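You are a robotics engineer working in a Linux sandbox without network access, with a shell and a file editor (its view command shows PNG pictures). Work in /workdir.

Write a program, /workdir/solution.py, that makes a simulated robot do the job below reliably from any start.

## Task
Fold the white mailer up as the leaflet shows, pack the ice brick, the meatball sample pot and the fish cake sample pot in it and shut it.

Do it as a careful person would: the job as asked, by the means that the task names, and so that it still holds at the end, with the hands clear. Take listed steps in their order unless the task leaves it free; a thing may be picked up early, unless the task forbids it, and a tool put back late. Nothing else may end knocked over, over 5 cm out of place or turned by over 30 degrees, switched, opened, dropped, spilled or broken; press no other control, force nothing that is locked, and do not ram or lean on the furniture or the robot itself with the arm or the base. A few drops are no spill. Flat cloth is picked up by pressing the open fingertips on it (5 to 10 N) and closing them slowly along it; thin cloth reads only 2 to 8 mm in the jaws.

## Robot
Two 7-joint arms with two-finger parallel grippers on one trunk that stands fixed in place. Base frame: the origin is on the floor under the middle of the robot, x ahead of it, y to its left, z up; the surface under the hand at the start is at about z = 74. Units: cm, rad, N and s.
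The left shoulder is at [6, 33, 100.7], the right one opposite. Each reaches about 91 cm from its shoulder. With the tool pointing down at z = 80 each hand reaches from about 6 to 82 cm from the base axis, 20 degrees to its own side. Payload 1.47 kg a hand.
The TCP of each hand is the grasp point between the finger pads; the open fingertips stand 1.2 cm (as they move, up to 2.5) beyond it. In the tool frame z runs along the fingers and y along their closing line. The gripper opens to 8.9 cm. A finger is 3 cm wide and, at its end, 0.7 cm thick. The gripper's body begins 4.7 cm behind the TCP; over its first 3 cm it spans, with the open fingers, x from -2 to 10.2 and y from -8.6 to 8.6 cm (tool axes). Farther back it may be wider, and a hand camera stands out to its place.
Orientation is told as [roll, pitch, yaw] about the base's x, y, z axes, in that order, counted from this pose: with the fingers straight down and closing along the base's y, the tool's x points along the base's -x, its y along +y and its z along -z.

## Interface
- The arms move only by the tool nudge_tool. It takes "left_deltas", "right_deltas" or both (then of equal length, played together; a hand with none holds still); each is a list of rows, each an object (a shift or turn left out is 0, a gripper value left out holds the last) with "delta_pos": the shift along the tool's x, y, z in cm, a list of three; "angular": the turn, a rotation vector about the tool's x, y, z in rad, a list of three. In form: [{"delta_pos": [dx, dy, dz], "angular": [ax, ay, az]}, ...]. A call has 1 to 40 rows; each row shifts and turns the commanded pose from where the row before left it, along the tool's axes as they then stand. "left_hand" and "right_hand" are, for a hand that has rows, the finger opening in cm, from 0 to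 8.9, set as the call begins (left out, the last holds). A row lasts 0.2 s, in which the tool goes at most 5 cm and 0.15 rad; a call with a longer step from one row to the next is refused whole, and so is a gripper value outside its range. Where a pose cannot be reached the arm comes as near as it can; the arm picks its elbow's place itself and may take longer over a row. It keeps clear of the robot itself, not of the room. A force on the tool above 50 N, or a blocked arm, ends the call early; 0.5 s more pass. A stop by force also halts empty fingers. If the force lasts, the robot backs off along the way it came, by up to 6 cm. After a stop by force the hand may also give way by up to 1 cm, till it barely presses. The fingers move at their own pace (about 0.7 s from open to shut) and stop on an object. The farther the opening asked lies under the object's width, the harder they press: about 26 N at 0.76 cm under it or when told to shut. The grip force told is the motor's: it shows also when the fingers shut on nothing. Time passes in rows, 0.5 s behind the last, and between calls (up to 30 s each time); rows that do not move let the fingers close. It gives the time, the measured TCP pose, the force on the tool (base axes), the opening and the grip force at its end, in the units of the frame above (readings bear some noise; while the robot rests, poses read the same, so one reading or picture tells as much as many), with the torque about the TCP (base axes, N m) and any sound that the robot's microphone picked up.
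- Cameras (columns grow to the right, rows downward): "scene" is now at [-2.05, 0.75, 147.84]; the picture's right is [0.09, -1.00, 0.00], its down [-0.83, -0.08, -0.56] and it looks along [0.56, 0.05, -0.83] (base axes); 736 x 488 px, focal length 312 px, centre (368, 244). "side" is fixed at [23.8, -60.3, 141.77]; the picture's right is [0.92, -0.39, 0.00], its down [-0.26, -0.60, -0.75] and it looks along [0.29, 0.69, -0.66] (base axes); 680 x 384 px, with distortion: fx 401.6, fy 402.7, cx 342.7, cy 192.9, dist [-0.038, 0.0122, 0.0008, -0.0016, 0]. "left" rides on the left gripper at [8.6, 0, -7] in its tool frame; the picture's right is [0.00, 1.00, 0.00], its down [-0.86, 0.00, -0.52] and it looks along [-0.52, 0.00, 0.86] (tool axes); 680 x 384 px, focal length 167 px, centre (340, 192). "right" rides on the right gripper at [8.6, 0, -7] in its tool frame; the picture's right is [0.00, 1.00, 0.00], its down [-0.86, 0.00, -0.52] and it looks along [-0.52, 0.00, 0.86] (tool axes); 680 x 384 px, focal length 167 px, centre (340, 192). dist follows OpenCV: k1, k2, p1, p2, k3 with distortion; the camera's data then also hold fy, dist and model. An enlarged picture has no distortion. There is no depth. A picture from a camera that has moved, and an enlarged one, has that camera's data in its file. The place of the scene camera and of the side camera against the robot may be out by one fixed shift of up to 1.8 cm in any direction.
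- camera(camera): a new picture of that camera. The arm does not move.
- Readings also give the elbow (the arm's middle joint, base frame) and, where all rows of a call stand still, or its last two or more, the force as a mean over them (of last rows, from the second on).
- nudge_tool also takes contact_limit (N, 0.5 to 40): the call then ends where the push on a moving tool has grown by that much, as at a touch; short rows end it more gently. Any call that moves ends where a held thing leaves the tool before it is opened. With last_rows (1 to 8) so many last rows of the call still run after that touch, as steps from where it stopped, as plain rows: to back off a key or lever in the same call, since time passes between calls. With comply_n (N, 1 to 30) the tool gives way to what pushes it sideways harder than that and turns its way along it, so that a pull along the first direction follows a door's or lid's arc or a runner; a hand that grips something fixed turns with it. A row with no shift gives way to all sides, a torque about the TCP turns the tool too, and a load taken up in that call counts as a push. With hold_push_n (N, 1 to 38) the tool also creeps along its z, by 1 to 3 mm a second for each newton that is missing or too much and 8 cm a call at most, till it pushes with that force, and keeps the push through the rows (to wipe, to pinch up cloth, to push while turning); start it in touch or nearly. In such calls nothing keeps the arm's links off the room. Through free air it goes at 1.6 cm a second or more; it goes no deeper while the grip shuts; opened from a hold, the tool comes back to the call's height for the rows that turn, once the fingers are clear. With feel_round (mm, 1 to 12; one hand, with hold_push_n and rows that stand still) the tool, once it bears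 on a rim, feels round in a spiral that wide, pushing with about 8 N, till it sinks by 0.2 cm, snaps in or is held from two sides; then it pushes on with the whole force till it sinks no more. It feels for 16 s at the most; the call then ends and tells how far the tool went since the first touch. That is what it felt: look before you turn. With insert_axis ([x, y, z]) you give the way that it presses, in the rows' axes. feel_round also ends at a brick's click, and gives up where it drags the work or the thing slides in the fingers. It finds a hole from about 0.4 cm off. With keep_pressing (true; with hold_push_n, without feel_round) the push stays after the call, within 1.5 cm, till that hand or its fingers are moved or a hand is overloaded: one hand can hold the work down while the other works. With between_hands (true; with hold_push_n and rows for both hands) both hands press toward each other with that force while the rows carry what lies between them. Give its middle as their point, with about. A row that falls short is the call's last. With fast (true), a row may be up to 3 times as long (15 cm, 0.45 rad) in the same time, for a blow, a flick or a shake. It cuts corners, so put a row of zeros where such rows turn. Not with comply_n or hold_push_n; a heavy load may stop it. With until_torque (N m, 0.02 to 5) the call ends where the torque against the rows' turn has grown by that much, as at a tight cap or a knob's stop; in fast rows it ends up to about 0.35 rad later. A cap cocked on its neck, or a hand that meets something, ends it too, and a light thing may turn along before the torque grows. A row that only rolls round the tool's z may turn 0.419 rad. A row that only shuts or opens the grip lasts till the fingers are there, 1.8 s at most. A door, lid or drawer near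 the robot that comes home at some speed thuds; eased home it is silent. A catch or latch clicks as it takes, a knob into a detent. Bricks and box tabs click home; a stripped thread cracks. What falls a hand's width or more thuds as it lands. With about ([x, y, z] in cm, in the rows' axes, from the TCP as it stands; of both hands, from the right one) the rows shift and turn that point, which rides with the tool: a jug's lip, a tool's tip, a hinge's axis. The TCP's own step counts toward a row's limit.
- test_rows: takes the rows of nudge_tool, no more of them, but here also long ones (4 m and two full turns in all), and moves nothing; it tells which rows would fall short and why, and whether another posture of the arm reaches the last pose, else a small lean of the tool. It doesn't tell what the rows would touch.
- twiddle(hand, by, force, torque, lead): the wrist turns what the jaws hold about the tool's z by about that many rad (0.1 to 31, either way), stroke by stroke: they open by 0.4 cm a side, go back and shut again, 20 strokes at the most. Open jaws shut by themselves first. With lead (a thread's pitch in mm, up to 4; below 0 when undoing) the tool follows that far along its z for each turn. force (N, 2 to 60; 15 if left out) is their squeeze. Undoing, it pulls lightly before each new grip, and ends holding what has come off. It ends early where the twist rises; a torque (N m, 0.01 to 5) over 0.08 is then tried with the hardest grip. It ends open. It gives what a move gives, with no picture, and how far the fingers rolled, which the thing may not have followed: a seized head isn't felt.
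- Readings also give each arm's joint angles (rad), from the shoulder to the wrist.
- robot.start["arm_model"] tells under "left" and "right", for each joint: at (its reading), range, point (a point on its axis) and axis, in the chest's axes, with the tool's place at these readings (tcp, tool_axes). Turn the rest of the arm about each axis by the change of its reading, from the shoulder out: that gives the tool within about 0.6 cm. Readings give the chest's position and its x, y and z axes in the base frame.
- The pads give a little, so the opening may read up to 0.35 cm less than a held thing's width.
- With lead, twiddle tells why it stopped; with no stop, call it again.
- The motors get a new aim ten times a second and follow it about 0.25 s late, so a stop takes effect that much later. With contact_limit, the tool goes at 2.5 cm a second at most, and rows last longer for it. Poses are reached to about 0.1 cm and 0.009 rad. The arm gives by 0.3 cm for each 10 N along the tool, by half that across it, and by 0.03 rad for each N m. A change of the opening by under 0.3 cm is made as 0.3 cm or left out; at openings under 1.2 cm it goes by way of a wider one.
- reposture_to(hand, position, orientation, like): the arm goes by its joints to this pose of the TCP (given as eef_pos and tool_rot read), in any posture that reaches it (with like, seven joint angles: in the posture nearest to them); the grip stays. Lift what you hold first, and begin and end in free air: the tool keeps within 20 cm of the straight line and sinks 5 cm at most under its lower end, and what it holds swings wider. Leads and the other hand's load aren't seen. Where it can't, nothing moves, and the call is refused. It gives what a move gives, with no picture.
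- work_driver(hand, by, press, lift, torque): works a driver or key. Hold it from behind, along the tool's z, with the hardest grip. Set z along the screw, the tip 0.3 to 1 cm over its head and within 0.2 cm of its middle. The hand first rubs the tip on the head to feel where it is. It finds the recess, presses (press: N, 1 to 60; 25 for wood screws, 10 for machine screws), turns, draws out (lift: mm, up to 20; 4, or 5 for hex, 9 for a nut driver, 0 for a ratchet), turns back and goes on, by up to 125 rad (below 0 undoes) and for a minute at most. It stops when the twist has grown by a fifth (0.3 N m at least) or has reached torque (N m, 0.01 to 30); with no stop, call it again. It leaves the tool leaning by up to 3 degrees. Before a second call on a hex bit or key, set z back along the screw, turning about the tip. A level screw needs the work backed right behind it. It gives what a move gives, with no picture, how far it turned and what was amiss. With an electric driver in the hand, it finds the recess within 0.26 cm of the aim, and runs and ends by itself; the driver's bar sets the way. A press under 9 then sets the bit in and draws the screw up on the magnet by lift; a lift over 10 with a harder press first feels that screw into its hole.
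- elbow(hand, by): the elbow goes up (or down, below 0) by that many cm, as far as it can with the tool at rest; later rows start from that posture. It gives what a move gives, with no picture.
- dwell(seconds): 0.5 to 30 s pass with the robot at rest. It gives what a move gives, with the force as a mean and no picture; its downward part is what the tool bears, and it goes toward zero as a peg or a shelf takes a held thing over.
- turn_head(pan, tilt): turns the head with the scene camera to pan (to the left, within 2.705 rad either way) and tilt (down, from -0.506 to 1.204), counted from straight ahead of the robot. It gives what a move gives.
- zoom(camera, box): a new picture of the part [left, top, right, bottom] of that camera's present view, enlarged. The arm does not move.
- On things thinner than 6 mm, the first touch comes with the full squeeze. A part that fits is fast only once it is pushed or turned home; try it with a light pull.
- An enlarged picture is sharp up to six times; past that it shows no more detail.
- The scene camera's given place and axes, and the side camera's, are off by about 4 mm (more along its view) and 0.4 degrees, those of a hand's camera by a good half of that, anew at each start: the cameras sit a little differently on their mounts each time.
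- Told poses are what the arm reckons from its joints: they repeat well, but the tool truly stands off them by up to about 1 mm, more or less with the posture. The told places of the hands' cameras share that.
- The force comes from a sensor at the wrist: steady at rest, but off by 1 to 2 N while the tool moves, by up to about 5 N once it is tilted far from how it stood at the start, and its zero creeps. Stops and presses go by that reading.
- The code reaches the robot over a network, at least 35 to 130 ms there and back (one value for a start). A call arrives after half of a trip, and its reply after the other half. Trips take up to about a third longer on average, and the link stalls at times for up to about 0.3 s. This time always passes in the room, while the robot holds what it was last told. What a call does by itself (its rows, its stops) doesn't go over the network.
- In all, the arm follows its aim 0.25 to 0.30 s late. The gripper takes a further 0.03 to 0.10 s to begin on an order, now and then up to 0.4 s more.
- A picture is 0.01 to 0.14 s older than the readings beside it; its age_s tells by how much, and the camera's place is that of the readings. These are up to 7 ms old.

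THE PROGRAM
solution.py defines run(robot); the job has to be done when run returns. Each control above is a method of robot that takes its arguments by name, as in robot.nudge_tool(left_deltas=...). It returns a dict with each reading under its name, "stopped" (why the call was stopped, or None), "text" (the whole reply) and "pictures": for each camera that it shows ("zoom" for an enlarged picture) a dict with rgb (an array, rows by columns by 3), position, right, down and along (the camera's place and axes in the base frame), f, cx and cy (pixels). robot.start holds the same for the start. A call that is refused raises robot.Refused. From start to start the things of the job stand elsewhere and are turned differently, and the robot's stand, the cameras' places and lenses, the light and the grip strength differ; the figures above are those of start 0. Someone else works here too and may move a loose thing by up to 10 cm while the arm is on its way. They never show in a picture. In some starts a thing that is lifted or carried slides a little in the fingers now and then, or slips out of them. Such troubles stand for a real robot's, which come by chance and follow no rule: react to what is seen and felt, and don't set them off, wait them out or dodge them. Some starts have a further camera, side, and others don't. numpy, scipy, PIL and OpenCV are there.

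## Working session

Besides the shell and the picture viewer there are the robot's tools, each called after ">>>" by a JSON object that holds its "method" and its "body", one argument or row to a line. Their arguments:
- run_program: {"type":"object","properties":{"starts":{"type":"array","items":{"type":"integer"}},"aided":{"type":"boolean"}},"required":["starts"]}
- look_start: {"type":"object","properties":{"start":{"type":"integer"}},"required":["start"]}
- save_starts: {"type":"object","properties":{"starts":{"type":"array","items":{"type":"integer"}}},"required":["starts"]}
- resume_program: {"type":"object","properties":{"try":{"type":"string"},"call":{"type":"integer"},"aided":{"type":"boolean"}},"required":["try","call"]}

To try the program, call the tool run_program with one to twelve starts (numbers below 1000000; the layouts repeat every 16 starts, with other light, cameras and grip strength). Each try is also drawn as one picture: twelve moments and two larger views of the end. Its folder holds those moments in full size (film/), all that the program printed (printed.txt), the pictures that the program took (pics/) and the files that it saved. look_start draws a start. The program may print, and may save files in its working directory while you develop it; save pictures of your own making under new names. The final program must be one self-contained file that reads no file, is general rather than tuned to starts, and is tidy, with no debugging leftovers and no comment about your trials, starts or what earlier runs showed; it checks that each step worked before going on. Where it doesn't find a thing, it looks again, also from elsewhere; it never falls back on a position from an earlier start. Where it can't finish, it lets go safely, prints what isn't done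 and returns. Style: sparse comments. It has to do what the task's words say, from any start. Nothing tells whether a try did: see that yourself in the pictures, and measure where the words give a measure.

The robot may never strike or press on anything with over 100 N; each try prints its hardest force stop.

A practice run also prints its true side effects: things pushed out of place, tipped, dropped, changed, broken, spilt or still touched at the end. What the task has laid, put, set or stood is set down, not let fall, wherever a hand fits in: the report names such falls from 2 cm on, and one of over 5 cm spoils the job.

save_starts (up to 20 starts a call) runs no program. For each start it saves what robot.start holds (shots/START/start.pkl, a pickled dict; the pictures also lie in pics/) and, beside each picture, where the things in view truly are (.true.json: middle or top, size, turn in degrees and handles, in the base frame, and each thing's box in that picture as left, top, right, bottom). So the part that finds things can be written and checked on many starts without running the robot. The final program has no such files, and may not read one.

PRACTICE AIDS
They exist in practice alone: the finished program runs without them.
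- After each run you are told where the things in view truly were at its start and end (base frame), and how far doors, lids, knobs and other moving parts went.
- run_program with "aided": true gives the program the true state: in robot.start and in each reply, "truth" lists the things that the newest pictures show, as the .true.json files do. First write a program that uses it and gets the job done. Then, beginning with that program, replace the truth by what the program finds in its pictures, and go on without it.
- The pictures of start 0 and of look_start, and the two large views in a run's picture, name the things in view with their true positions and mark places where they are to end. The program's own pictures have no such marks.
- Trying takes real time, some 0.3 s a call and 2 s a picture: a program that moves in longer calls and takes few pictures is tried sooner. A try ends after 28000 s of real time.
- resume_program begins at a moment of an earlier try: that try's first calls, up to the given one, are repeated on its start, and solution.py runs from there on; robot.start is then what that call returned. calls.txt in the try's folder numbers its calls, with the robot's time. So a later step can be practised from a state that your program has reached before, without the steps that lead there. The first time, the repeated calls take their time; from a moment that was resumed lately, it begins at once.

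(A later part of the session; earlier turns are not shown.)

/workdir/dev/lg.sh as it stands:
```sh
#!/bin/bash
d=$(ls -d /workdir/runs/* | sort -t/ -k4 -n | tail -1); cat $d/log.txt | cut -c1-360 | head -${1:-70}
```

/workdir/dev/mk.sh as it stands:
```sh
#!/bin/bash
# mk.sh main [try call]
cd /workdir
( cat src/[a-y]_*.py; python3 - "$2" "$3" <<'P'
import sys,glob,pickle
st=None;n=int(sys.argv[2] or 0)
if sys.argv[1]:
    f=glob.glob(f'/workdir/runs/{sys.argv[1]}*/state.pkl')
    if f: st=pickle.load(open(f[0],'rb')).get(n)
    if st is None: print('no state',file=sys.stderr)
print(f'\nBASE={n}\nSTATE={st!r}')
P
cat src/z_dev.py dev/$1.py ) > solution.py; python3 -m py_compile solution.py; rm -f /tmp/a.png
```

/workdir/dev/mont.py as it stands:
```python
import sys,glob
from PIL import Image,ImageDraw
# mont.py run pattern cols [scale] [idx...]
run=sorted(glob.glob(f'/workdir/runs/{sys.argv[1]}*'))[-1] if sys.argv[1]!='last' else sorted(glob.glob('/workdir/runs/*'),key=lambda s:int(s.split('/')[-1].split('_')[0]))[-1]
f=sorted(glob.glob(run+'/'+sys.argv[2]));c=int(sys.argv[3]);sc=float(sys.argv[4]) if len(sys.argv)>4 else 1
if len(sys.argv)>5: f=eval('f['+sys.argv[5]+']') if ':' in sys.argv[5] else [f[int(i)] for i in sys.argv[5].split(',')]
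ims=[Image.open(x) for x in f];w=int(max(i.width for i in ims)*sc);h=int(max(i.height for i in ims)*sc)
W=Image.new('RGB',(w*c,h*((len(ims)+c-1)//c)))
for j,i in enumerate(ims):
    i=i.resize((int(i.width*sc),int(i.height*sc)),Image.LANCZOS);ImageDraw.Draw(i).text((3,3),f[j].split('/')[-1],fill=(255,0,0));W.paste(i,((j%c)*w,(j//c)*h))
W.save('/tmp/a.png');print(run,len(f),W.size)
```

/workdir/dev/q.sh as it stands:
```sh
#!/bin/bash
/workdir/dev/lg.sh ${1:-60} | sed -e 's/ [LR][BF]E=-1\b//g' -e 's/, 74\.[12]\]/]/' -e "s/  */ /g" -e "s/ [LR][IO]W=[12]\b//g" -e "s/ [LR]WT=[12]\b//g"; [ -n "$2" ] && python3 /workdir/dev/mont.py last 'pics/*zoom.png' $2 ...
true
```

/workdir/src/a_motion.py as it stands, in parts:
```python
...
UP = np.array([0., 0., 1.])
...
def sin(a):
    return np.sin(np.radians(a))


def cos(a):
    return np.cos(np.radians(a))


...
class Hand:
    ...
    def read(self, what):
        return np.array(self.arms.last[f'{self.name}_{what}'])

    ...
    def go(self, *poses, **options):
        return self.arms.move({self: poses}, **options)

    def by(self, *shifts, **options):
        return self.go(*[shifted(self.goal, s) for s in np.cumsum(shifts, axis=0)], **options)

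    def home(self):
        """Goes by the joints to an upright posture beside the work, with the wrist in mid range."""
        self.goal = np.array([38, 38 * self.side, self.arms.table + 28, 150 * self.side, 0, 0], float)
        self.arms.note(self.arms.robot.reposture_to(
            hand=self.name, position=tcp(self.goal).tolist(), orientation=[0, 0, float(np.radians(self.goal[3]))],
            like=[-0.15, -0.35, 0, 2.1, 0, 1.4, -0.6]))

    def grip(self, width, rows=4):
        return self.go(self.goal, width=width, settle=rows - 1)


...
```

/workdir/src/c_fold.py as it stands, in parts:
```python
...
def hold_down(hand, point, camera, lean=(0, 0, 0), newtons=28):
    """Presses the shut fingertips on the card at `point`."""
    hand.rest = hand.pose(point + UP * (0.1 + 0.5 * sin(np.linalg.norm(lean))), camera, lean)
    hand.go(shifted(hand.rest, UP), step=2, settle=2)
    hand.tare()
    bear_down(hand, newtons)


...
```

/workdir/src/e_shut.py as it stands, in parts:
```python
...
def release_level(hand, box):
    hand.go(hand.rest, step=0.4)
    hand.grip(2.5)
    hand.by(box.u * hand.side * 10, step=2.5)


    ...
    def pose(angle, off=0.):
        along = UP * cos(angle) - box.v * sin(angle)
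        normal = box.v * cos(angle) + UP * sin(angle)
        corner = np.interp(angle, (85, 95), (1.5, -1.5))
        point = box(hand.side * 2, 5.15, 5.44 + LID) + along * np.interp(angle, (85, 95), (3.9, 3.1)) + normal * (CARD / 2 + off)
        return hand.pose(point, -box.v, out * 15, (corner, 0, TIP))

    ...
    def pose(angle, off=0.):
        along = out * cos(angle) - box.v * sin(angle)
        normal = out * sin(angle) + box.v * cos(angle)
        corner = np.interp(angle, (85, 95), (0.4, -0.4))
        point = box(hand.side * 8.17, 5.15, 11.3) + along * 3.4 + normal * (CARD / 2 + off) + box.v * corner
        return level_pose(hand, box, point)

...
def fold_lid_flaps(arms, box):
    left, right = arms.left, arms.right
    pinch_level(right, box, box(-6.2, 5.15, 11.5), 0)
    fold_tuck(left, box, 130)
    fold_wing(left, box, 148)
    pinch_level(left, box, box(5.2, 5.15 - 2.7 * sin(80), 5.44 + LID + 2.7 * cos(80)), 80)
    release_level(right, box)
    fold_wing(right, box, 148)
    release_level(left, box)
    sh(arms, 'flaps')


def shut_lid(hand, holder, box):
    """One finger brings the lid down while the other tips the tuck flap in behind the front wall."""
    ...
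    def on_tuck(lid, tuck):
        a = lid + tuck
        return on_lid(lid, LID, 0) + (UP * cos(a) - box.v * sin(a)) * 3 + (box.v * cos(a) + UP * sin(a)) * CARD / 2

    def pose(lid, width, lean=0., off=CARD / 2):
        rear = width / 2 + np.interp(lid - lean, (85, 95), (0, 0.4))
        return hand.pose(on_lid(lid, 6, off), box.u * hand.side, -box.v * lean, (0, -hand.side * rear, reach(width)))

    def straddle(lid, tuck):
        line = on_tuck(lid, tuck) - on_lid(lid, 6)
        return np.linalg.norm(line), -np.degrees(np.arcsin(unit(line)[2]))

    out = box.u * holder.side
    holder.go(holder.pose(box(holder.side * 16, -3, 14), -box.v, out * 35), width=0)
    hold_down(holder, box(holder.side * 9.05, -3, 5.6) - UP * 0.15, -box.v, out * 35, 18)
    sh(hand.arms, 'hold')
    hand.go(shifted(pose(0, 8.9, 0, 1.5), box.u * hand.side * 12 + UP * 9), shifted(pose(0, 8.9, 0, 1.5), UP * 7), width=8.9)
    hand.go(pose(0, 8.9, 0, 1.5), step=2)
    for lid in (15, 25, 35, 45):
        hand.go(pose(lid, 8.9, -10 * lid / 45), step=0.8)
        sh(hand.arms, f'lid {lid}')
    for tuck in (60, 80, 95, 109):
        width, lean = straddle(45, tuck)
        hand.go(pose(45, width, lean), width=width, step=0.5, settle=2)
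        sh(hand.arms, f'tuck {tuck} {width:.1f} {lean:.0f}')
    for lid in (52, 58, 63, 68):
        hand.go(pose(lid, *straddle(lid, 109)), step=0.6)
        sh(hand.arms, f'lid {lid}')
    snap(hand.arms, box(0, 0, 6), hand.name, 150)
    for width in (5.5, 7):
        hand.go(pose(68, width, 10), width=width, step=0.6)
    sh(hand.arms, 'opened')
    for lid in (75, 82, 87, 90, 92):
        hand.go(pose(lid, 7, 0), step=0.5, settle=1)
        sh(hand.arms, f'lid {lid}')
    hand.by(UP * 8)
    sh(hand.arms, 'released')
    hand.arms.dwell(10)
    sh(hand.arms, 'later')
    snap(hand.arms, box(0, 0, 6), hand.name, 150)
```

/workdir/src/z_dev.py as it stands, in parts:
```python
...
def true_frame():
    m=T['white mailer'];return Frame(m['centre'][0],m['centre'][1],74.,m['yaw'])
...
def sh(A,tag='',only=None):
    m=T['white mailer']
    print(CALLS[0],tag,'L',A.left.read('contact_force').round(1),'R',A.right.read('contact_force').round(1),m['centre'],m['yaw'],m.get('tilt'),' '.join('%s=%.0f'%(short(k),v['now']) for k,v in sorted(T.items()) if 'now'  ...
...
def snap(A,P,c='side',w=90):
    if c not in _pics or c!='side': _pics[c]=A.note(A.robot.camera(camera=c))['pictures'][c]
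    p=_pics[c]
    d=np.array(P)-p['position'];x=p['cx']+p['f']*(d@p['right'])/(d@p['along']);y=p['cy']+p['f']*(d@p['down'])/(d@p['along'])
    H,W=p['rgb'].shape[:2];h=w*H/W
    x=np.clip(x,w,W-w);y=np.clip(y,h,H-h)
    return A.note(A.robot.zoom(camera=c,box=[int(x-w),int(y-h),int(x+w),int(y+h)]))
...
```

>>> {"method": "resume_program", "body": {
  "try": "045_start12",
  "call": 108,
  "aided": true
}}

```text
start 12: the program ran to its end; ended at 541 s after 159 calls; force stops 0; side effects: none; picture: runs/049_start12/film.png
truly, at the start (base frame, cm): white mailer middle [44.2, 3.7, 74.1], turned -1.0 degrees; ice brick middle [48.2, -25.8, 75.0], turned -89.0 degrees; white mailer inside top [44.2, 4.1, 74.3], turned -1.0 degrees; meatball sample pot middle [48.3, 36.9, 75.1], turned -32.0 degrees; fish cake sample pot middle [33.8, 36.5, 75.1], turned 129.0 degrees; white mailer front wall middle [44.1, -4.1, 74.1], turned to 0.0 degrees (shut 90.0, open 0.0); white mailer right front ear middle [55.3, -4.1, 74.1], turned to -0.0 degrees (shut 90.0, open 0.0); white mailer left front ear middle [32.8, -3.8, 74.1], turned to -0.0 degrees (shut 90.0, open 0.0); white mailer right outer wall middle [56.2, 3.5, 74.1], turned to -0.0 degrees (shut 90.0, open 0.0); white mailer tuck flap middle [44.4, 26.4, 74.1], turned to -0.0 degrees (shut 90.0, open 0.0); white mailer right wall top middle [59.1, 3.5, 74.1], turned to -0.0 degrees (shut 90.0, open 0.0); white mailer left outer wall middle [32.2, 3.8, 74.1], turned to -0.0 degrees (shut 90.0, open 0.0); white mailer right lid wing middle [54.5, 19.1, 74.1], turned to 0.0 degrees (shut 90.0, open 0.0); white mailer back wall middle [44.2, 11.5, 74.1], turned to -0.0 degrees (shut 90.0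, open 0.0); white mailer right inner wall middle [62.0, 3.5, 74.1], turned to -0.0 degrees (shut 90.0, open 0.0); white mailer left wall top middle [29.2, 3.9, 74.1], turned to -0.0 degrees (shut 90.0, open 0.0)
truly, at the end (base frame, cm): white mailer middle [43.9, -0.3, 74.1], turned 90.0 degrees; ice brick middle [43.6, -4.5, 75.3], turned -90.0 degrees; white mailer inside top [43.5, -0.3, 74.3], turned 90.0 degrees; meatball sample pot middle [41.5, 1.6, 75.4], turned -31.0 degrees; fish cake sample pot middle [45.4, 3.9, 75.4], turned 129.0 degrees; white mailer right lid wing middle [38.8, 9.9, 84.5], turned to 0.1 degrees (shut 90.0, open 0.0); white mailer left lid wing middle [38.7, -10.4, 84.5], turned to 0.1 degrees (shut 90.0, open 0.0); white mailer right wall top middle [44.0, 8.7, 79.5], turned to 87.6 degrees (shut 90.0, open 0.0); white mailer left wall top middle [43.9, -9.3, 79.5], turned to 88.0 degrees (shut 90.0, open 0.0); white mailer right outer wall middle [44.0, 9.1, 76.8], turned to 89.5 degrees (shut 90.0, open 0.0); white mailer left outer wall middle [43.9, -9.6, 76.8], turned to 89.5 degrees (shut 90.0, open 0.0); white mailer right front ear middle [46.9, 8.7, 76.6], turned to 89.4 degrees (shut 90.0, open 0.0); white mailer left front ear middle [46.8, -9.3, 76.6], turned to 89.4 degrees (shut 90.0, open 0.0); white mailer right inner wall middle [44.0, 8.4, 76.9], turned to 91.7 degrees (shut 90.0, open 0.0); white mailer left inner wall middle [43.9, -8.9, 76.9], turned to 91.2 degrees (shut 90.0, open 0.0); white mailer tuck flap middle [38.7, -0.3, 91.7], turned to 0.0 degrees (shut 90.0, open 0.0)
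truly, parts that move: white mailer front wall turns from 90 (shut) to 0 (open) degrees: 0 at the start, 0 to 126.8 on the way, 90.5 at the end; white mailer right front ear turns from 90 (shut) to 0 (open) degrees: -0 at the start, -0 to 153.7 on the way, 89.4 at the end; white mailer left front ear turns from 90 (shut) to 0 (open) degrees: -0 at the start, -0 to 158 on the way, 89.4 at the end; white mailer right outer wall turns from 90 (shut) to 0 (open) degrees: -0 at the start, -0 to 90.5 on the way, 89.5 at the end; white mailer tuck flap turns from 90 (shut) to 0 (open) degrees: -0 at the start, -0 to 3.4 on the way, 0 at the end; white mailer right wall top turns from 90 (shut) to 0 (open) degrees: -0 at the start, -0 to 99.4 on the way, 87.6 at the end; white mailer left outer wall turns from 90 (shut) to 0 (open) degrees: -0 at the start, -0 to 90.5 on the way, 89.5 at the end; white mailer right lid wing turns from 90 (shut) to 0 (open) degrees: 0 at the start, 0 to 0.1 on the way, 0.1 at the end
```

```bash
cd /workdir && dev/q.sh 60 | cut -c1-190
```

```text
115 held L [-0.4 0.4 0.2] R [-1.5 0.2 17.3] [44.1, -0.1] 90.0 0 BW=74 FW=90 LBE=-8
118 ear L [0.3 1.3 0. ] R [-1.2 -1.3 16.7] [44.1, -0.1] 90.0 0 BW=76 FW=90 RBE=157
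120 rel L [-0.5 0.1 0.3] R [-0.6 0.1 16. ] [44.1, -0.1] 90.0 0 BW=76 FW=90 RBE=93
122 ear L [-1.1 0.9 0.4] R [-0.6 0. 15.8] [44.1, -0.1] 90.0 0 BW=76 FW=90 LBE=-8 RBE=93 RFE=154
124 rel L [-0.1 0.3 0.5] R [-0.8 0.1 15.9] [44.1, -0.1] 90.0 0 BW=76 FW=91 LBE=-8 RBE=93 RFE=90
138 ear L [-1. 1.7 14.3] R [ 0.2 -0.7 0.1] [43.8, -0.1] 90.0 0 BW=77 FW=90 LBE=150 RBE=93 RFE=90
140 rel L [-1.3 1.9 14.9] R [-0.6 -0.5 -0.4] [43.8, -0.1] 90.0 0 BW=77 FW=90 LBE=87 RBE=93 RFE=90
142 ear L [-0.2 1.6 12.6] R [-1.5 -1.1 0.6] [43.8, -0.1] 90.0 0 BW=77 FW=90 LBE=87 LFE=158 RBE=93 RFE=90
144 rel L [-0.1 0.4 12.7] R [-0.8 -0.4 -0.3] [43.8, 0.0] 90.0 0 BW=77 FW=90 LBE=87 LFE=94 RBE=93 RFE=90
146 tilt L [0.1 0.4 0.4] R [-0.8 -0.2 0. ] [43.8, 0.0, 75.4] 90.0 7 BW=77 FW=84 LFE=94 RBE=93 RFE=90 ROW=4
150 down L [-0.8 1.1 14.3] R [-0.7 -0.7 -0.7] [43.8, -0.1] 90.0 0 BW=77 FW=91 LBE=87 LFE=94 LIW=5 LOW=12 LWT=6 RBE=93 RFE=90
152 raised L [-0.6 1.3 14.8] R [-0.6 -0.6 0.1] [43.8, -0.1] 90.0 0 BW=77 FW=91 LFE=94 RBE=93 RFE=90
155 erect L [-0.6 0.1 14.2] R [-0.1 0.3 -0.1] [43.8, 0.0] 90.0 0 BW=85 FW=91 LBE=87 LFE=94 lid=1 RBE=92 RFE=90
160 r0 ~85.9 L [-0.6 1.6 14.2] R [-0.5 -0.8 0.8] [43.7, 0.0] 90.0 0 FW=91 LBE=90 LFE=94 LIW=4 LOW=90 LWT=5 RBE=92 RFE=90
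161 r113 85.3 L [ 0.3 0.7 12.7] R [-0.5 -0.2 3.1] [43.7, 0.0] 90.0 0 BW=85 FW=91 LBE=91 LFE=94 LIW=15 LOW=90 LWT=96 RBE=92 RFE=90
163 r128 4.66 L [ 0.3 0.6 12.1] R [0.2 0.6 1.9] [43.7, 0.0] 90.0 0 BW=86 LIW=30 LWT=98
165 r140 4.22 L [ 0.2 0.6 13. ] R [-1.4 1.3 1.3] [43.7, 0.0] 90.0 0 BW=86 LIW=41 LWT=98
167 r152 3.44 L [-0.1 1. 12.4] R [-0.2 1.2 1.3] [43.7, 0.0] 90.0 0 BW=86 LIW=53 LWT=98
169 r164 2.55 L [ 0.2 -0.3 11.1] R [-2. 3.9 5.8] [43.7, -0.1] 90.0 0 BW=86 LIW=62 LWT=98
171 r174 2.18 L [ 0.2 -3.9 9.8] R [-1.4 3.4 7.9] [43.7, -0.4] 90.0 0 BW=86 LIW=74 LWT=89
173 pinch 0.93 L [ 0.1 -1.9 10.9] R [-4.3 -5. 14.2] [43.7, -0.3] 90.0 0 BW=86 FW=91 LBE=90 LFE=90 LIW=108 LOW=90 LWT=72 RBE=92 RFE=90
NOTE ['heard: click']
179 press L [ 0. -0.7 11.1] R [-3.6 -0.3 10.4] [43.6, -0.1] 90.0 0 FW=90 LBE=90 LFE=90 LIW=91 LOW=90 LWT=88 lid=1 RBE=92 RFE=90
180 free L [-0.7 1.4 11.6] R [-0.6 0.3 0.6] [43.6, -0.1] 90.0 0 BW=88 FW=90 LFE=89 lid=1 RBE=92 RFE=90
195 tilt L [-0.3 0.6 0.4] R [-0.2 0. -0.6] [43.9, -0.1, 75.2] 90.0 6 BW=89 FW=90 LBE=89 LFE=89 LIW=91 LOW=90 LWT=88 lid=1
199 down L [0.1 1.2 0. ] R [-0.5 1.6 15.3] [43.9, -0.1] 90.0 0 BW=89 FW=91 LBE=89 LFE=89 LIW=91 LOW=90 LWT=88 RFE=90 RIW=6 ROW=11 RWT=7
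201 raised L [-0.2 0.6 0.6] R [ 0.1 -0.6 13.8] [43.9, -0.1] 90.0 0 BW=89 FW=91 LBE=89 LFE=89 LIW=91 LOW=90 LWT=88 lid=1 RFE=90
206 r0 ~89.2 L [-0.7 1.1 0.5] R [ 0.7 1.4 11.7] [43.9, -0.1] 90.0 0 FW=91 LBE=89 LFE=89 LIW=91 LOW=90 LWT=88 RFE=90 RIW=4 ROW=90 RWT=5
207 r113 ~88.6 L [-0.4 1.3 2.6] R [-0.6 -1. 13.2] [43.9, -0.1] 90.0 0 FW=91 LFE=89 LIW=91 LOW=90 LWT=88 RBE=92 RFE=90 RIW=12 ROW=90 RWT=99
209 r128 4.66 L [-0.1 0.4 2.9] R [-0.5 -0.8 13.5] [43.9, -0.1] 90.0 0 LIW=91 LWT=88 RIW=28 RWT=99
211 r140 4.25 L [0.1 0.1 2.1] R [ 0. -0.9 12.2] [43.9, -0.1] 90.0 0 LIW=91 LWT=88 RIW=40 RWT=99
213 r152 3.44 L [-1.1 -0.5 1.2] R [-0.1 -0.7 12.6] [43.9, -0.1] 90.0 0 LIW=91 LWT=88 RIW=52 RWT=99
215 r164 2.55 L [-1. -3.7 4.2] R [-0.2 0.6 12.9] [43.9, -0.1] 90.0 0 LIW=91 LWT=88 RIW=61 RWT=98
217 r174 2.15 L [-0.8 -2.5 7.7] R [-0.2 3.3 11.4] [43.9, 0.1] 90.0 0 LIW=91 LWT=88 RIW=75 RWT=88
219 pinch 0.93 L [-4. 6. 14.2] R [ 0.3 2.5 11.6] [43.9, 0.1] 90.0 0 FW=91 LBE=89 LFE=89 LIW=91 LOW=90 LWT=88 RBE=90 RFE=90 RIW=108 ROW=90 RWT=72
NOTE ['heard: click']
225 press L [-3.2 1.4 10.2] R [-0.1 1.1 11.4] [43.9, -0.1] 90.0 0 FW=91 LFE=89 LIW=91 LOW=90 LWT=88 RBE=90 RFE=90 RIW=92 ROW=90 RWT=87
226 free L [-0.1 0.6 0.4] R [-0.6 -0.1 12.2] [43.8, -0.1] 90.0 0 BW=89 FW=91 LBE=89 LFE=89 LIW=91 LOW=90 LWT=88 lid=1 RFE=89
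230 sides L [-0.3 0.4 0.8] R [-0.3 0.3 -0.4] [43.9, -0.1] 90.0 0 FW=90 LWT=88 RBE=89 RFE=89 RIW=92 ROW=90 RWT=88
236 lowered L [-0.3 0.2 0.4] R [-0.7 0.1 -0.4] [43.9, -0.1] 90.0 0 BW=89 FW=90 LBE=89 LFE=89 LIW=91 LOW=90 LWT=88 RIW=92
240 set L [-0.3 0.4 0.4] R [-0.6 0. 0. ] [43.9, -0.3] 90.0 0 BW=89 FW=90 LBE=89 LFE=89 LIW=91 LOW=90 LWT=88 RIW=92
242 packed L [-0.2 0.6 0.8] R [-0.6 0.1 -0.2] [43.9, -0.3] 90.0 0 LOW=90 LWT=88 RBE=89 RFE=89 RIW=92 ROW=90 RWT=88
[(array([-4.4, 0.3, 1.3]), -90.0), (array([ 38. , -14.1, 1.1]), -31.0), (array([44.1, 7.7, 1.1]), 129.0)]
248 lowered L [-0.4 1. 0.2] R [-0.5 -0.1 0.2] [43.9, -0.3] 90.0 0 BW=89 FW=90 LIW=91 LWT=88 RBE=89 RFE=89 RIW=92 ROW=90 RWT=88
253 set L [-0.8 1.1 0.5] R [-0.5 -0.1 -0.1] [43.9, -0.3] 90.0 0 BW=89 FW=90 LBE=89 LIW=91 LWT=88 RBE=89 RFE=89 RIW=92 ROW=90 RWT=88
255 packed L [-0.7 0.7 0.4] R [-0.4 0. 0.1] [43.9, -0.3] 90.0 0 LFE=89 LIW=91 LOW=90 LWT=88 RFE=89 RIW=92 ROW=90 RWT=88
[(array([-4.2, 0.3, 1.3]), -90.0), (array([1.9, 2.4, 1.4]), -31.0), (array([44.3, 7.7, 1.1]), 129.0)]
261 lowered L [-0.4 0.5 0.6] R [-0.4 0. -0.3] [43.9, -0.3] 90.0 0 BW=89 FW=90 LFE=89 LIW=91 RBE=89 RFE=89 RIW=92 ROW=90 RWT=88
265 set L [-0.4 0.4 0.7] R [-0.6 0. 0. ] [43.9, -0.3] 90.0 0 BW=89 FW=90 LFE=89 LIW=91 RBE=89 RFE=89 RIW=92 ROW=90 RWT=88
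267 packed L [-0.6 1. 0.5] R [-0.5 -0.2 0. ] [43.9, -0.3] 90.0 0 LFE=89 LIW=91 LOW=90 LWT=88 RFE=89 RIW=92 ROW=90 RWT=88
[(array([-4.2, 0.3, 1.3]), -90.0), (array([1.9, 2.4, 1.4]), -31.0), (array([ 4.2, -1.5, 1.4]), 129.0)]
```

```bash
cd /workdir && cat dev/g0.py > dev/h1.py; cat >> dev/h1.py <<'E'
def main(A):
    B=true_frame()
    fold_lid_flaps(A,B)
    snap(A,B(0,0,8),'scene',90);snap(A,B(0,0,8),'side',110)
    B=true_frame();shut_lid(A.left,A.right,B)
E
tail -2 runs/049*/calls.txt; dev/mk.sh h1 049 267
```

```text
266 538.5 s nudge_tool
267 540.5 s nudge_tool
```

>>> {"method": "resume_program", "body": {
  "try": "049_start12",
  "call": 267,
  "aided": true
}}

```text
start 12: the program ran to its end; ended at 669 s after 59 calls; force stops 1, the hardest at 50 N; side effects: sample box lid is still touched; sample box flap is still touched; sample box left side is still touched; picture: runs/050_start12/film.png
truly, at the start (base frame, cm): white mailer middle [44.2, 3.7, 74.1], turned -1.0 degrees; ice brick middle [48.2, -25.8, 75.0], turned -89.0 degrees; white mailer inside top [44.2, 4.1, 74.3], turned -1.0 degrees; meatball sample pot middle [48.3, 36.9, 75.1], turned -32.0 degrees; fish cake sample pot middle [33.8, 36.5, 75.1], turned 129.0 degrees; white mailer front wall middle [44.1, -4.1, 74.1], turned to 0.0 degrees (shut 90.0, open 0.0); white mailer right front ear middle [55.3, -4.1, 74.1], turned to -0.0 degrees (shut 90.0, open 0.0); white mailer left front ear middle [32.8, -3.8, 74.1], turned to -0.0 degrees (shut 90.0, open 0.0); white mailer right outer wall middle [56.2, 3.5, 74.1], turned to -0.0 degrees (shut 90.0, open 0.0); white mailer tuck flap middle [44.4, 26.4, 74.1], turned to -0.0 degrees (shut 90.0, open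 0.0); white mailer right wall top middle [59.1, 3.5, 74.1], turned to -0.0 degrees (shut 90.0, open 0.0); white mailer left outer wall middle [32.2, 3.8, 74.1], turned to -0.0 degrees (shut 90.0, open 0.0); white mailer right lid wing middle [54.5, 19.1, 74.1], turned to 0.0 degrees (shut 90.0, open 0.0); white mailer back wall middle [44.2, 11.5, 74.1], turned to -0.0 degrees (shut 90.0, open 0.0); white mailer right inner wall middle [62.0, 3.5, 74.1], turned to -0.0 degrees (shut 90.0, open 0.0); white mailer left wall top middle [29.2, 3.9, 74.1], turned to -0.0 degrees (shut 90.0, open 0.0)
truly, at the end (base frame, cm): white mailer middle [49.6, 3.9, 74.1], turned 92.0 degrees; ice brick middle [49.2, 1.5, 75.3], turned -89.0 degrees; white mailer inside top [49.2, 3.9, 74.3], turned 92.0 degrees; meatball sample pot middle [46.8, 9.1, 75.4], turned -34.0 degrees; fish cake sample pot middle [51.2, 10.2, 75.4], turned 135.0 degrees; white mailer lid middle [45.4, 3.8, 84.4], turned to 8.2 degrees (shut 90.0, open 0.0); white mailer tuck flap middle [48.5, 3.9, 89.2], turned to 82.4 degrees (shut 90.0, open 0.0); white mailer left wall top middle [50.0, -5.1, 79.5], turned to 88.0 degrees (shut 90.0, open 0.0); white mailer left lid wing middle [47.6, -4.3, 84.1], turned to 92.6 degrees (shut 90.0, open 0.0); white mailer left outer wall middle [50.0, -5.4, 76.8], turned to 89.5 degrees (shut 90.0, open 0.0); white mailer back wall middle [44.6, 3.8, 76.8], turned to 91.1 degrees (shut 90.0, open 0.0); white mailer right lid wing middle [47.0, 12.5, 84.2], turned to 75.9 degrees (shut 90.0, open 0.0); white mailer front wall middle [54.8, 4.1, 76.8], turned to 90.3 degrees (shut 90.0, open 0.0); white mailer right wall top middle [49.3, 13.0, 79.5], turned to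 87.5 degrees (shut 90.0, open 0.0); white mailer right inner wall middle [49.4, 12.6, 76.9], turned to 91.7 degrees (shut 90.0, open 0.0); white mailer right outer wall middle [49.3, 13.3, 76.8], turned to 89.5 degrees (shut 90.0, open 0.0)
truly, parts that move: white mailer front wall turns from 90 (shut) to 0 (open) degrees: 0 at the start, 0 to 90.8 on the way, 90.3 at the end; white mailer right front ear turns from 90 (shut) to 0 (open) degrees: -0 at the start, -0 to 153.7 on the way, 89.4 at the end; white mailer left front ear turns from 90 (shut) to 0 (open) degrees: -0 at the start, -0 to 158 on the way, 89.4 at the end; white mailer right outer wall turns from 90 (shut) to 0 (open) degrees: -0 at the start, -0 to 90.5 on the way, 89.5 at the end; white mailer tuck flap turns from 90 (shut) to 0 (open) degrees: -0 at the start, -0 to 128.9 on the way, 82.4 at the end; white mailer right wall top turns from 90 (shut) to 0 (open) degrees: -0 at the start, -0 to 99.4 on the way, 87.5 at the end; white mailer left outer wall turns from 90 (shut) to 0 (open) degrees: -0 at the start, -0 to 90.5 on the way, 89.5 at the end; white mailer right lid wing turns from 90 (shut) to 0 (open) degrees: 0 at the start, 0 to 157.8 on the way, 75.9 at the end
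```

```bash
cd /workdir && dev/q.sh 60 | cut -c1-250
```

```text
271 pinched 0.33 L [-0.6 0.8 0.2] R [-2.5 -2.6 12.9] [43.9, -0.3] 90.0 0 BW=90 FW=90 LBE=89 LFE=89 LIW=91 LOW=90 LWT=88
274 tuck L [0.3 1.1 6.4] R [-1.2 -1.7 11. ] [44.2, -0.4] 88.0 0 BW=90 LBE=89 LFE=89 LIW=91 LLW=2 LOW=90 LWT=88 lid=-1 RWT=88 TF=127
277 rel L [-0.6 0.8 0.7] R [-1.6 -1.5 11. ] [44.1, -0.3] 89.0 0 BW=90 FW=90 LBE=89 LFE=89 LIW=91 LOW=90 LWT=88 TF=76
280 wing L [0.6 3.2 1. ] R [-1.8 -2.3 10.3] [44.0, -0.3] 90.0 0 LBE=89 LIW=91 LWT=88 lid=-1 RBE=89 RIW=92 RLW=158 ROW=90 RWT=88 TF=76
281 dwelt L [0.6 2.5 0.8] R [-1.9 -2.5 10.8] [44.0, -0.2] 90.0 0 LBE=89 LIW=91 LWT=88 lid=-1 RBE=89 RIW=92 RLW=158 ROW=90 RWT=88 TF=76
282 rel L [-0.1 1. 0.7] R [-1.3 -1. 11.4] [44.0, -0.3] 90.0 0 BW=90 LBE=89 LFE=89 LIW=91 LOW=90 LWT=88 RLW=94 RWT=88 TF=76
286 pinched 0.33 L [-0.8 0.1 9.8] R [-1. -1.7 10.1] [44.0, -0.2] 90.0 0 BW=90 LBE=89 LFE=89 LIW=91 LOW=90 LWT=88 RLW=94 RWT=88 TF=81
292 wing L [-0.8 1.7 11. ] R [ 0.8 -3.6 0.3] [44.0, -0.2] 90.0 0 BW=90 LBE=89 LFE=89 LIW=91 LLW=155 LOW=90 LWT=88 RLW=94 RWT=88 TF=81
293 dwelt L [-1.3 1.9 11.3] R [ 0.6 -2.7 -0.4] [43.9, -0.2] 90.0 0 BW=90 LBE=89 LFE=89 LIW=91 LLW=156 LOW=90 LWT=88 RLW=94 RWT=88 TF=81
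294 rel L [-0.3 1.9 11.2] R [-1.1 -0.9 0.4] [43.9, -0.2] 90.0 0 LBE=89 LLW=93 LOW=90 LWT=88 RBE=89 RIW=92 RLW=94 ROW=90 RWT=88 TF=80
297 flaps L [-0.3 1. 0.7] R [-1.1 -1. 0.3] [43.3, 3.3] 92.0 0 LLW=93 LOW=90 LWT=88 lid=1 RBE=89 RFE=89 RIW=92 RLW=75 ROW=90 RWT=88 TF=76
305 hold L [-0.4 0.8 0.9] R [ 0. -1.7 15.3] [43.3, 3.3] 92.0 0 FW=90 LBE=90 LFE=90 LIW=91 LLW=93 LOW=90 LWT=88 lid=1 RIW=92 RLW=76 ROW=90 RWT=88
308 lid 15 L [-1.2 0.9 0.6] R [-0.3 -0.7 -0.1] [44.5, 3.8] 92.0 0 BW=90 FW=90 LBE=89 LFE=89 LIW=91 LLW=93 LOW=90 LWT=88 lid=2 RLW=76 RWT=88 TF=76
309 lid 25 L [-1.8 0.8 1.3] R [-0.6 -0.4 0. ] [45.2, 3.9] 93.0 0 BW=91 FW=90 LBE=89 LFE=89 LIW=91 LLW=93 LOW=90 LWT=88 lid=3 RLW=76 RWT=88 TF=76
310 lid 35 L [-1.2 0.5 1.6] R [-0.6 -0.5 0.1] [46.2, 3.9] 93.0 0 BW=91 FW=90 LBE=89 LFE=89 LIW=91 LLW=93 LOW=90 LWT=88 lid=3 RLW=76 RWT=88 TF=76
311 lid 45 L [-1.3 0.8 0.9] R [-0.5 -0.5 0. ] [46.9, 3.9] 92.0 0 BW=91 FW=90 LBE=89 LFE=89 LIW=91 LLW=93 LOW=90 LWT=88 lid=3 RLW=76 RWT=88 TF=76
312 tuck 60 6.2 -19 L [-0.4 0.7 0.8] R [-0.6 -0.7 -0.1] [49.6, 4.0, 74.8] 92.0 7 BW=90 FW=90 LBE=89 LFE=89 LIW=91 LLW=93 LOW=90 LWT=88 lid=-4 RLW=76 RWT=88 TF=79
313 tuck 80 5.5 -11 L [-0.1 0.3 2.1] R [-0.4 -0.4 0. ] [49.6, 4.0, 74.8] 92.0 7 BW=90 FW=90 LBE=89 LFE=89 LIW=91 LLW=93 LOW=90 LWT=88 lid=-3 RLW=76 RWT=88 TF=85
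314 tuck 95 5.0 -6 L [0.1 0.1 1.5] R [-0.7 -0.8 0. ] [49.6, 4.0, 74.8] 92.0 7 BW=90 FW=90 LBE=89 LFE=89 LIW=91 LLW=93 LOW=90 LWT=88 lid=-3 RLW=76 RWT=88 TF=85
315 tuck 109 4.3 -1 L [0.3 0.8 1.9] R [-0.6 -0.6 0.1] [49.6, 4.0, 74.7] 92.0 7 BW=90 FW=90 LBE=89 LFE=89 LIW=91 LLW=93 LOW=90 LWT=88 lid=-4 RLW=76 RWT=88 TF=89
316 lid 52 L [-0.5 1.4 9.5] R [-0.7 -0.3 0. ] [49.6, 4.0, 74.3] 92.0 2 BW=90 FW=90 LBE=89 LFE=89 LIW=91 LLW=93 LOW=90 LWT=88 lid=-4 RLW=76 RWT=88 TF=94
317 lid 58 L [-1.3 2.4 15.4] R [-0.9 -0.4 -0.1] [49.6, 4.0] 92.0 0 BW=90 FW=90 LBE=89 LFE=89 LIW=91 LLW=93 LOW=90 LWT=88 RLW=76 RWT=88 TF=98
318 lid 63 L [-1.5 3.9 21. ] R [-1. -0.5 -0.4] [49.6, 4.0] 92.0 0 BW=91 FW=90 LBE=89 LFE=89 LIW=91 LLW=93 LOW=90 LWT=88 lid=4 RLW=76 RWT=88 TF=100
319 lid 68 L [ 0.9 2. 25.5] R [-0.8 -0.4 -0.2] [49.6, 4.0] 92.0 0 BW=91 FW=90 LBE=89 LFE=89 LIW=91 LLW=93 LOW=90 LWT=88 lid=10 RLW=76 RWT=88 TF=101
323 opened L [ 1.6 4.6 20.6] R [-0.9 -0.7 -0.2] [49.6, 4.0] 92.0 0 BW=91 FW=90 LBE=89 LFE=89 LIW=91 LLW=93 LOW=90 LWT=88 lid=10 RLW=76 RWT=88 TF=94
324 lid 75 L [ 2.2 5.3 26.6] R [-1.1 -0.4 -0.3] [49.6, 4.0, 74.3] 92.0 2 BW=90 FW=90 LBE=89 LFE=89 LIW=91 LLW=93 LOW=90 LWT=88 lid=10 RLW=76 RWT=88 TF=94
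325 lid 82 L [ 2.9 6.2 36.5] R [-0.9 -0.5 -0.3] [49.6, 4.0] 92.0 1 BW=90 FW=90 LBE=89 LFE=89 LIW=91 LLW=93 LOW=90 LWT=88 lid=11 RLW=76 RWT=88 TF=94
TROUBLE a move ended early: stopped in row 3 (left hand): the force on the tool passed its limit at 50 N (the readings are from after the stop); the commanded pose is now the measured one
326 L [-1. 1.1 5.1] R [-1.1 -1.3 0.3] [49.6, 3.9] 92.0 0 BW=91 FW=90 LBE=89 LFE=89 LIW=91 LLW=93 LOW=90 LWT=88 lid=8 RLW=76 RWT=88 TF=83
```

```bash
cd /workdir && ls runs/050*/film runs/050*/pics | head -50; python3 dev/mont.py last 'pics/*zoom.png' 2 0.9
```

```text
runs/050_start12/film:
00_212s.png
01_237s.png
02_265s.png
03_298s.png
04_335s.png
05_376s.png
06_416s.png
07_465s.png
08_516s.png
09_576s.png
10_628s.png
11_669s.png

runs/050_start12/pics:
350_scene.json
350_scene.png
351_zoom.json
351_zoom.png
352_side.json
352_side.png
353_zoom.json
353_zoom.png
373_left.json
373_left.png
374_zoom.json
374_zoom.png
/workdir/runs/050_start12 3 (1324, 878)
```

View /tmp/a.png

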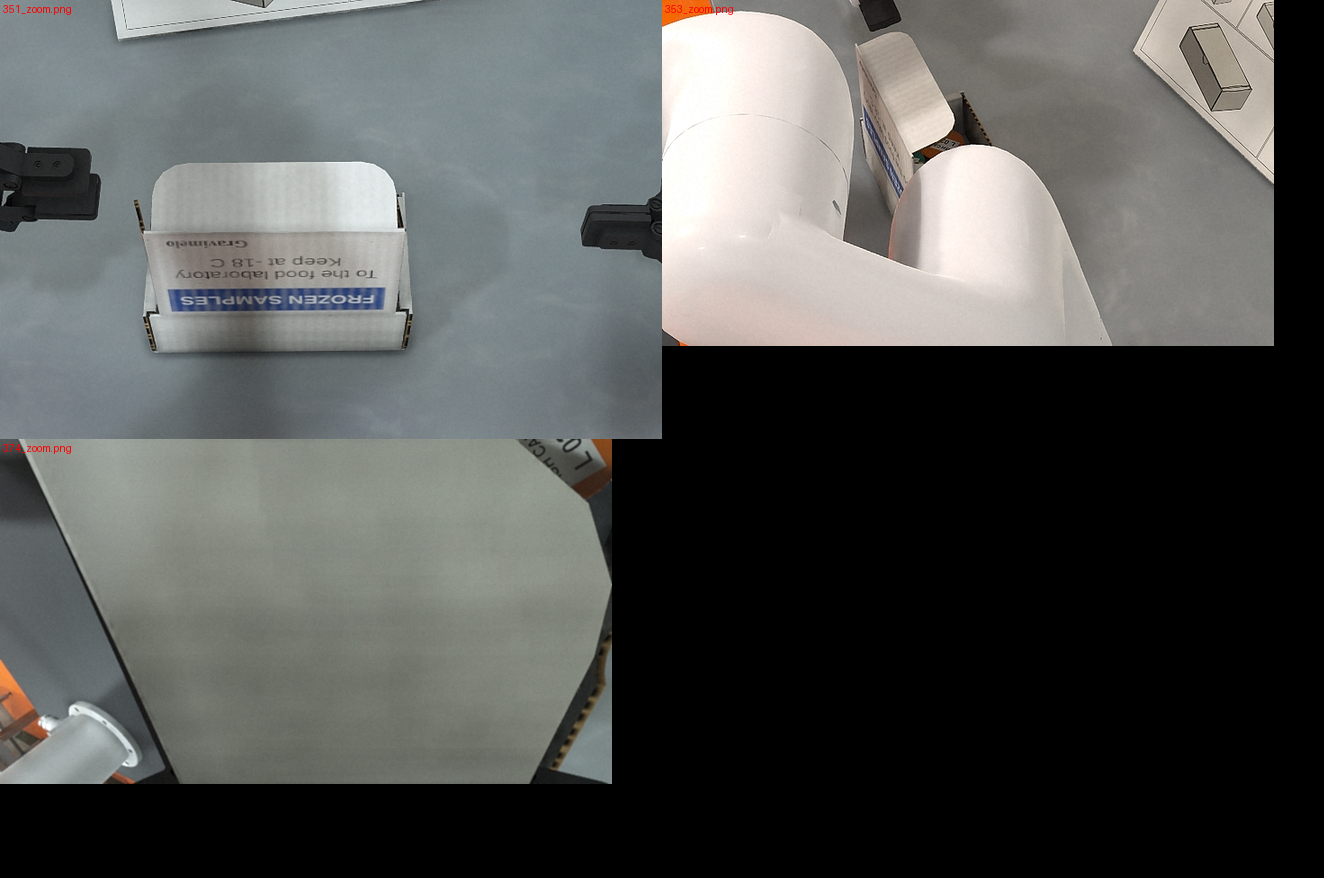

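```bash
cd /workdir && python3 - <<'E'
p='src/e_shut.py';s=open(p).read()
s=s.replace("""    release_level(left, box)
    sh(arms, 'flaps')
""","""    hold_side(right, box)
    left.go(left.rest, step=0.4)
    left.grip(1.4)
    left.by((UP * cos(80) - box.v * sin(80)) * 5.5, box.u * 10, step=1.5)
    sh(arms, 'flaps')


def hold_side(hand, box):
    out = box.u * hand.side
    hand.go(hand.pose(box(hand.side * 17, -3.3, 11), -box.v, out * 55), width=0)
    hold_down(hand, box(hand.side * 8.62, -3.3, 5.4), -box.v, out * 55, 15)
    sh(hand.arms, 'hold')
""")
s=s.replace("""    out = box.u * holder.side
    holder.go(holder.pose(box(holder.side * 16, -3, 14), -box.v, out * 35), width=0)
    hold_down(holder, box(holder.side * 9.05, -3, 5.6) - UP * 0.15, -box.v, out * 35, 18)
    sh(hand.arms, 'hold')
""","")
open(p,'w').write(s)
E
cat dev/g0.py > dev/h1.py; cat >> dev/h1.py <<'E'
def main(A):
    box=B=true_frame();left,right=A.left,A.right
    hold_side(right, box)
    left.go(left.rest, step=0.4)
    left.grip(1.4)
    left.by((UP * cos(80) - box.v * sin(80)) * 5.5, box.u * 10, step=1.5)
    sh(A, 'flaps')
    snap(A,B(0,0,8),'scene',70)
    B=true_frame();shut_lid(A.left,A.right,B)
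E
dev/mk.sh h1 050 294
```

```text
(no output)
```

>>> {"method": "resume_program", "body": {
  "try": "050_start12",
  "call": 294,
  "aided": true
}}

```text
start 12: the program ran to its end; ended at 682 s after 36 calls; force stops 0; side effects: sample box left side is still touched; sample box left roll is still touched; picture: runs/051_start12/film.png
truly, at the start (base frame, cm): white mailer middle [44.2, 3.7, 74.1], turned -1.0 degrees; ice brick middle [48.2, -25.8, 75.0], turned -89.0 degrees; white mailer inside top [44.2, 4.1, 74.3], turned -1.0 degrees; meatball sample pot middle [48.3, 36.9, 75.1], turned -32.0 degrees; fish cake sample pot middle [33.8, 36.5, 75.1], turned 129.0 degrees; white mailer front wall middle [44.1, -4.1, 74.1], turned to 0.0 degrees (shut 90.0, open 0.0); white mailer right front ear middle [55.3, -4.1, 74.1], turned to -0.0 degrees (shut 90.0, open 0.0); white mailer left front ear middle [32.8, -3.8, 74.1], turned to -0.0 degrees (shut 90.0, open 0.0); white mailer right outer wall middle [56.2, 3.5, 74.1], turned to -0.0 degrees (shut 90.0, open 0.0); white mailer tuck flap middle [44.4, 26.4, 74.1], turned to -0.0 degrees (shut 90.0, open 0.0); white mailer right wall top middle [59.1, 3.5, 74.1], turned to -0.0 degrees (shut 90.0, open 0.0); white mailer left outer wall middle [32.2, 3.8, 74.1], turned to -0.0 degrees (shut 90.0, open 0.0); white mailer right lid wing middle [54.5, 19.1, 74.1], turned to 0.0 degrees (shut 90.0, open 0.0); white mailer back wall middle [44.2, 11.5, 74.1], turned to -0.0 degrees (shut 90.0, open 0.0); white mailer right inner wall middle [62.0, 3.5, 74.1], turned to -0.0 degrees (shut 90.0, open 0.0); white mailer left wall top middle [29.2, 3.9, 74.1], turned to -0.0 degrees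 (shut 90.0, open 0.0)
truly, at the end (base frame, cm): white mailer middle [44.2, -0.1, 74.1], turned 89.0 degrees; ice brick middle [43.7, -4.3, 75.3], turned -91.0 degrees; white mailer inside top [43.8, -0.1, 74.3], turned 89.0 degrees; meatball sample pot middle [41.7, 1.7, 75.4], turned -32.0 degrees; fish cake sample pot middle [45.7, 4.0, 75.4], turned 128.0 degrees; white mailer tuck flap middle [48.7, -0.2, 85.3], turned to 61.4 degrees (shut 90.0, open 0.0); white mailer left wall top middle [44.0, -9.2, 79.5], turned to 88.1 degrees (shut 90.0, open 0.0); white mailer left lid wing middle [44.0, -8.2, 81.4], turned to 92.8 degrees (shut 90.0, open 0.0); white mailer left outer wall middle [44.0, -9.5, 76.8], turned to 89.5 degrees (shut 90.0, open 0.0); white mailer lid middle [42.8, -0.1, 82.8], turned to 47.8 degrees (shut 90.0, open 0.0); white mailer front wall middle [49.3, -0.2, 76.8], turned to 90.6 degrees (shut 90.0, open 0.0); white mailer right lid wing middle [44.3, 7.9, 81.4], turned to 93.6 degrees (shut 90.0, open 0.0); white mailer right wall top middle [44.3, 8.9, 79.5], turned to 87.5 degrees (shut 90.0, open 0.0); white mailer back wall middle [39.1, -0.1, 76.8], turned to 90.8 degrees (shut 90.0, open 0.0); white mailer right inner wall middle [44.3, 8.5, 76.9], turned to 91.7 degrees (shut 90.0, open 0.0); white mailer right outer wall middle [44.3, 9.2, 76.8], turned to 89.5 degrees (shut 90.0, open 0.0)
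truly, parts that move: white mailer front wall turns from 90 (shut) to 0 (open) degrees: 0 at the start, 0 to 91.1 on the way, 90.6 at the end; white mailer right front ear turns from 90 (shut) to 0 (open) degrees: -0 at the start, -0 to 89.4 on the way, 89.4 at the end; white mailer left front ear turns from 90 (shut) to 0 (open) degrees: -0 at the start, -0 to 89.5 on the way, 89.4 at the end; white mailer right outer wall turns from 90 (shut) to 0 (open) degrees: -0 at the start, -0 to 89.5 on the way, 89.5 at the end; white mailer tuck flap turns from 90 (shut) to 0 (open) degrees: -0 at the start, -0 to 128.9 on the way, 61.4 at the end; white mailer right wall top turns from 90 (shut) to 0 (open) degrees: -0 at the start, -0 to 87.6 on the way, 87.5 at the end; white mailer left outer wall turns from 90 (shut) to 0 (open) degrees: -0 at the start, -0 to 89.5 on the way, 89.5 at the end; white mailer right lid wing turns from 90 (shut) to 0 (open) degrees: 0 at the start, 0 to 157.8 on the way, 93.6 at the end
```

```bash
cd /workdir && dev/q.sh 60 | sed -e 's/ [LR][BF]E=[0-9]*//g' -e 's/ [LR][IO]W=[0-9]*//g' -e 's/ [LR]WT=[0-9]*//g' | cut -c1-250
```

```text
298 hold L [-0.1 1.4 10.6] R [-0.8 0.6 14.6] [43.9, -0.2] 90.0 0 FW=90 LLW=93 RLW=94 TF=80
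301 flaps L [-0.7 0.9 0.6] R [-0.9 0.3 14.7] [43.9, -0.2] 90.0 0 BW=90 FW=90 LLW=93 lid=1 RLW=94 TF=76
306 lid 15 L [-3. 0.6 0.9] R [-1.6 -0.6 16.1] [44.0, -0.2] 90.0 0 BW=92 FW=90 LLW=93 lid=11 RLW=94 TF=76
307 lid 25 L [-4. 2.8 2.2] R [-1.5 -0.7 15.6] [44.1, -0.2] 90.0 0 BW=92 FW=90 LLW=93 lid=19 RLW=94 TF=76
308 lid 35 L [-3.5 2.2 2.9] R [-1.5 -0.7 15.3] [44.1, -0.2] 89.0 0 BW=92 FW=90 LLW=93 lid=29 RLW=94 TF=76
309 lid 45 L [-2.3 2. 3.6] R [-1.3 -0.8 15.5] [44.1, -0.2] 89.0 0 BW=92 FW=90 LLW=93 lid=39 RLW=94 TF=76
310 tuck 60 6.2 -19 L [-1.6 0.3 3.2] R [-1.2 -0.3 15.4] [44.1, -0.1] 89.0 0 BW=91 FW=90 LLW=93 lid=39 RLW=94 TF=76
311 tuck 80 5.5 -11 L [-0.5 0.6 2.1] R [-0.9 -0.4 15.6] [44.2, -0.1] 89.0 0 BW=91 FW=90 LLW=93 lid=41 RLW=94 TF=86
312 tuck 95 5.0 -6 L [0.1 0.5 2.9] R [-1.6 -0.6 15.9] [44.2, -0.1] 89.0 0 BW=91 FW=90 LLW=93 lid=42 RLW=94 TF=100
313 tuck 109 4.3 -1 L [1. 1. 3.5] R [-1.1 -0.5 15.5] [44.1, -0.1] 89.0 0 BW=91 FW=90 LLW=93 lid=42 RLW=94 TF=114
314 lid 52 L [0.2 0.8 4.2] R [-1.3 -0.6 15.8] [44.1, -0.1] 89.0 0 BW=91 FW=90 LLW=93 lid=48 RLW=94 TF=114
315 lid 58 L [0.9 1.4 4.6] R [-1.1 -0.7 15.6] [44.1, -0.1] 89.0 0 BW=91 FW=90 LLW=93 lid=53 RLW=94 TF=114
316 lid 63 L [0.8 1.1 4. ] R [-1.4 -0.9 15.9] [44.1, -0.1] 89.0 0 BW=91 FW=90 LLW=93 lid=58 RLW=94 TF=114
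317 lid 68 L [0.7 0.7 4. ] R [-1.5 -0.9 15.9] [44.1, -0.1] 89.0 0 BW=91 FW=90 LLW=93 lid=64 RLW=94 TF=114
321 opened L [-3.4 0.6 2.7] R [-1.1 -0.5 15.5] [44.1, -0.1] 89.0 0 BW=92 FW=90 LLW=93 lid=63 RLW=94 TF=76
322 lid 75 L [-1.3 0.3 3.6] R [-1.1 -0.6 15.7] [44.2, -0.1] 89.0 0 BW=91 FW=90 LLW=93 lid=71 RLW=94 TF=76
323 lid 82 L [-0.8 0. 4. ] R [-0.9 -0.6 15.3] [44.2, -0.1] 89.0 0 BW=91 FW=90 LLW=93 lid=79 RLW=94 TF=76
324 lid 87 L [-1.8 1. 6.1] R [-1. -0.4 15.5] [44.2, -0.1] 89.0 0 BW=92 FW=90 LLW=93 lid=83 RLW=94 TF=68
325 lid 90 L [-3.6 1.9 9. ] R [-0.8 -0.5 15.2] [44.2, -0.1] 89.0 0 FW=91 LLW=93 lid=84 RLW=94 TF=62
326 lid 92 L [-5.4 2.8 10.8] R [-0.4 -0.6 15.2] [44.2, -0.1] 89.0 0 FW=91 LLW=93 lid=85 RLW=94 TF=58
327 released L [-0.5 0.2 0.8] R [-1.3 -0.8 15.8] [44.2, -0.1] 89.0 0 BW=91 FW=91 LLW=93 lid=48 RLW=94 TF=61
328 later L [-0.8 0.3 0.7] R [-1.1 -0.9 15.3] [44.2, -0.1] 89.0 0 BW=91 FW=91 LLW=93 lid=48 RLW=94 TF=61
```

```bash
cd /workdir && python3 - <<'E'
p='src/e_shut.py';s=open(p).read()
s=s.replace("box.v * sin(a)) * 3 +","box.v * sin(a)) * 2.2 +")
s=s.replace("for tuck in (60, 80, 95, 109):","for tuck in (60, 80, 95, 107):")
s=s.replace("""    for lid in (52, 58, 63, 68):
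        hand.go(pose(lid, *straddle(lid, 109)), step=0.6)""","""    for lid in (54, 63, 70, 77):
        hand.go(pose(lid, *straddle(lid, 107)), step=0.6, settle=1)""")
s=s.replace("hand.go(pose(68, width, 10), width=width, step=0.6)","hand.go(pose(77, width, 10), width=width, step=0.6)")
s=s.replace("for lid in (75, 82, 87, 90, 92):","for lid in (82, 87, 90, 92, 94, 96):")
s=s.replace("    snap(hand.arms, box(0, 0, 6), hand.name, 150)\n","",1)
s=s.replace("snap(hand.arms, box(0, 0, 6), hand.name, 150)","hand.home();snap(hand.arms, box(0, 0, 6), 'scene', 60)")
open(p,'w').write(s)
E
cat dev/g0.py > dev/h1.py; cat >> dev/h1.py <<'E'
def main(A):
    B=true_frame();shut_lid(A.left,A.right,B)
E
cat > dev/qq.sh <<'E'
#!/bin/bash
/workdir/dev/q.sh $@ | sed -e 's/ [LR][BF]E=[0-9]*//g' -e 's/ [LR][IO]W=[0-9]*//g' -e 's/ [LR]WT=[0-9]*//g' | cut -c1-250
E
chmod +x dev/qq.sh; dev/mk.sh h1 051 303
```

```text
(no output)
```

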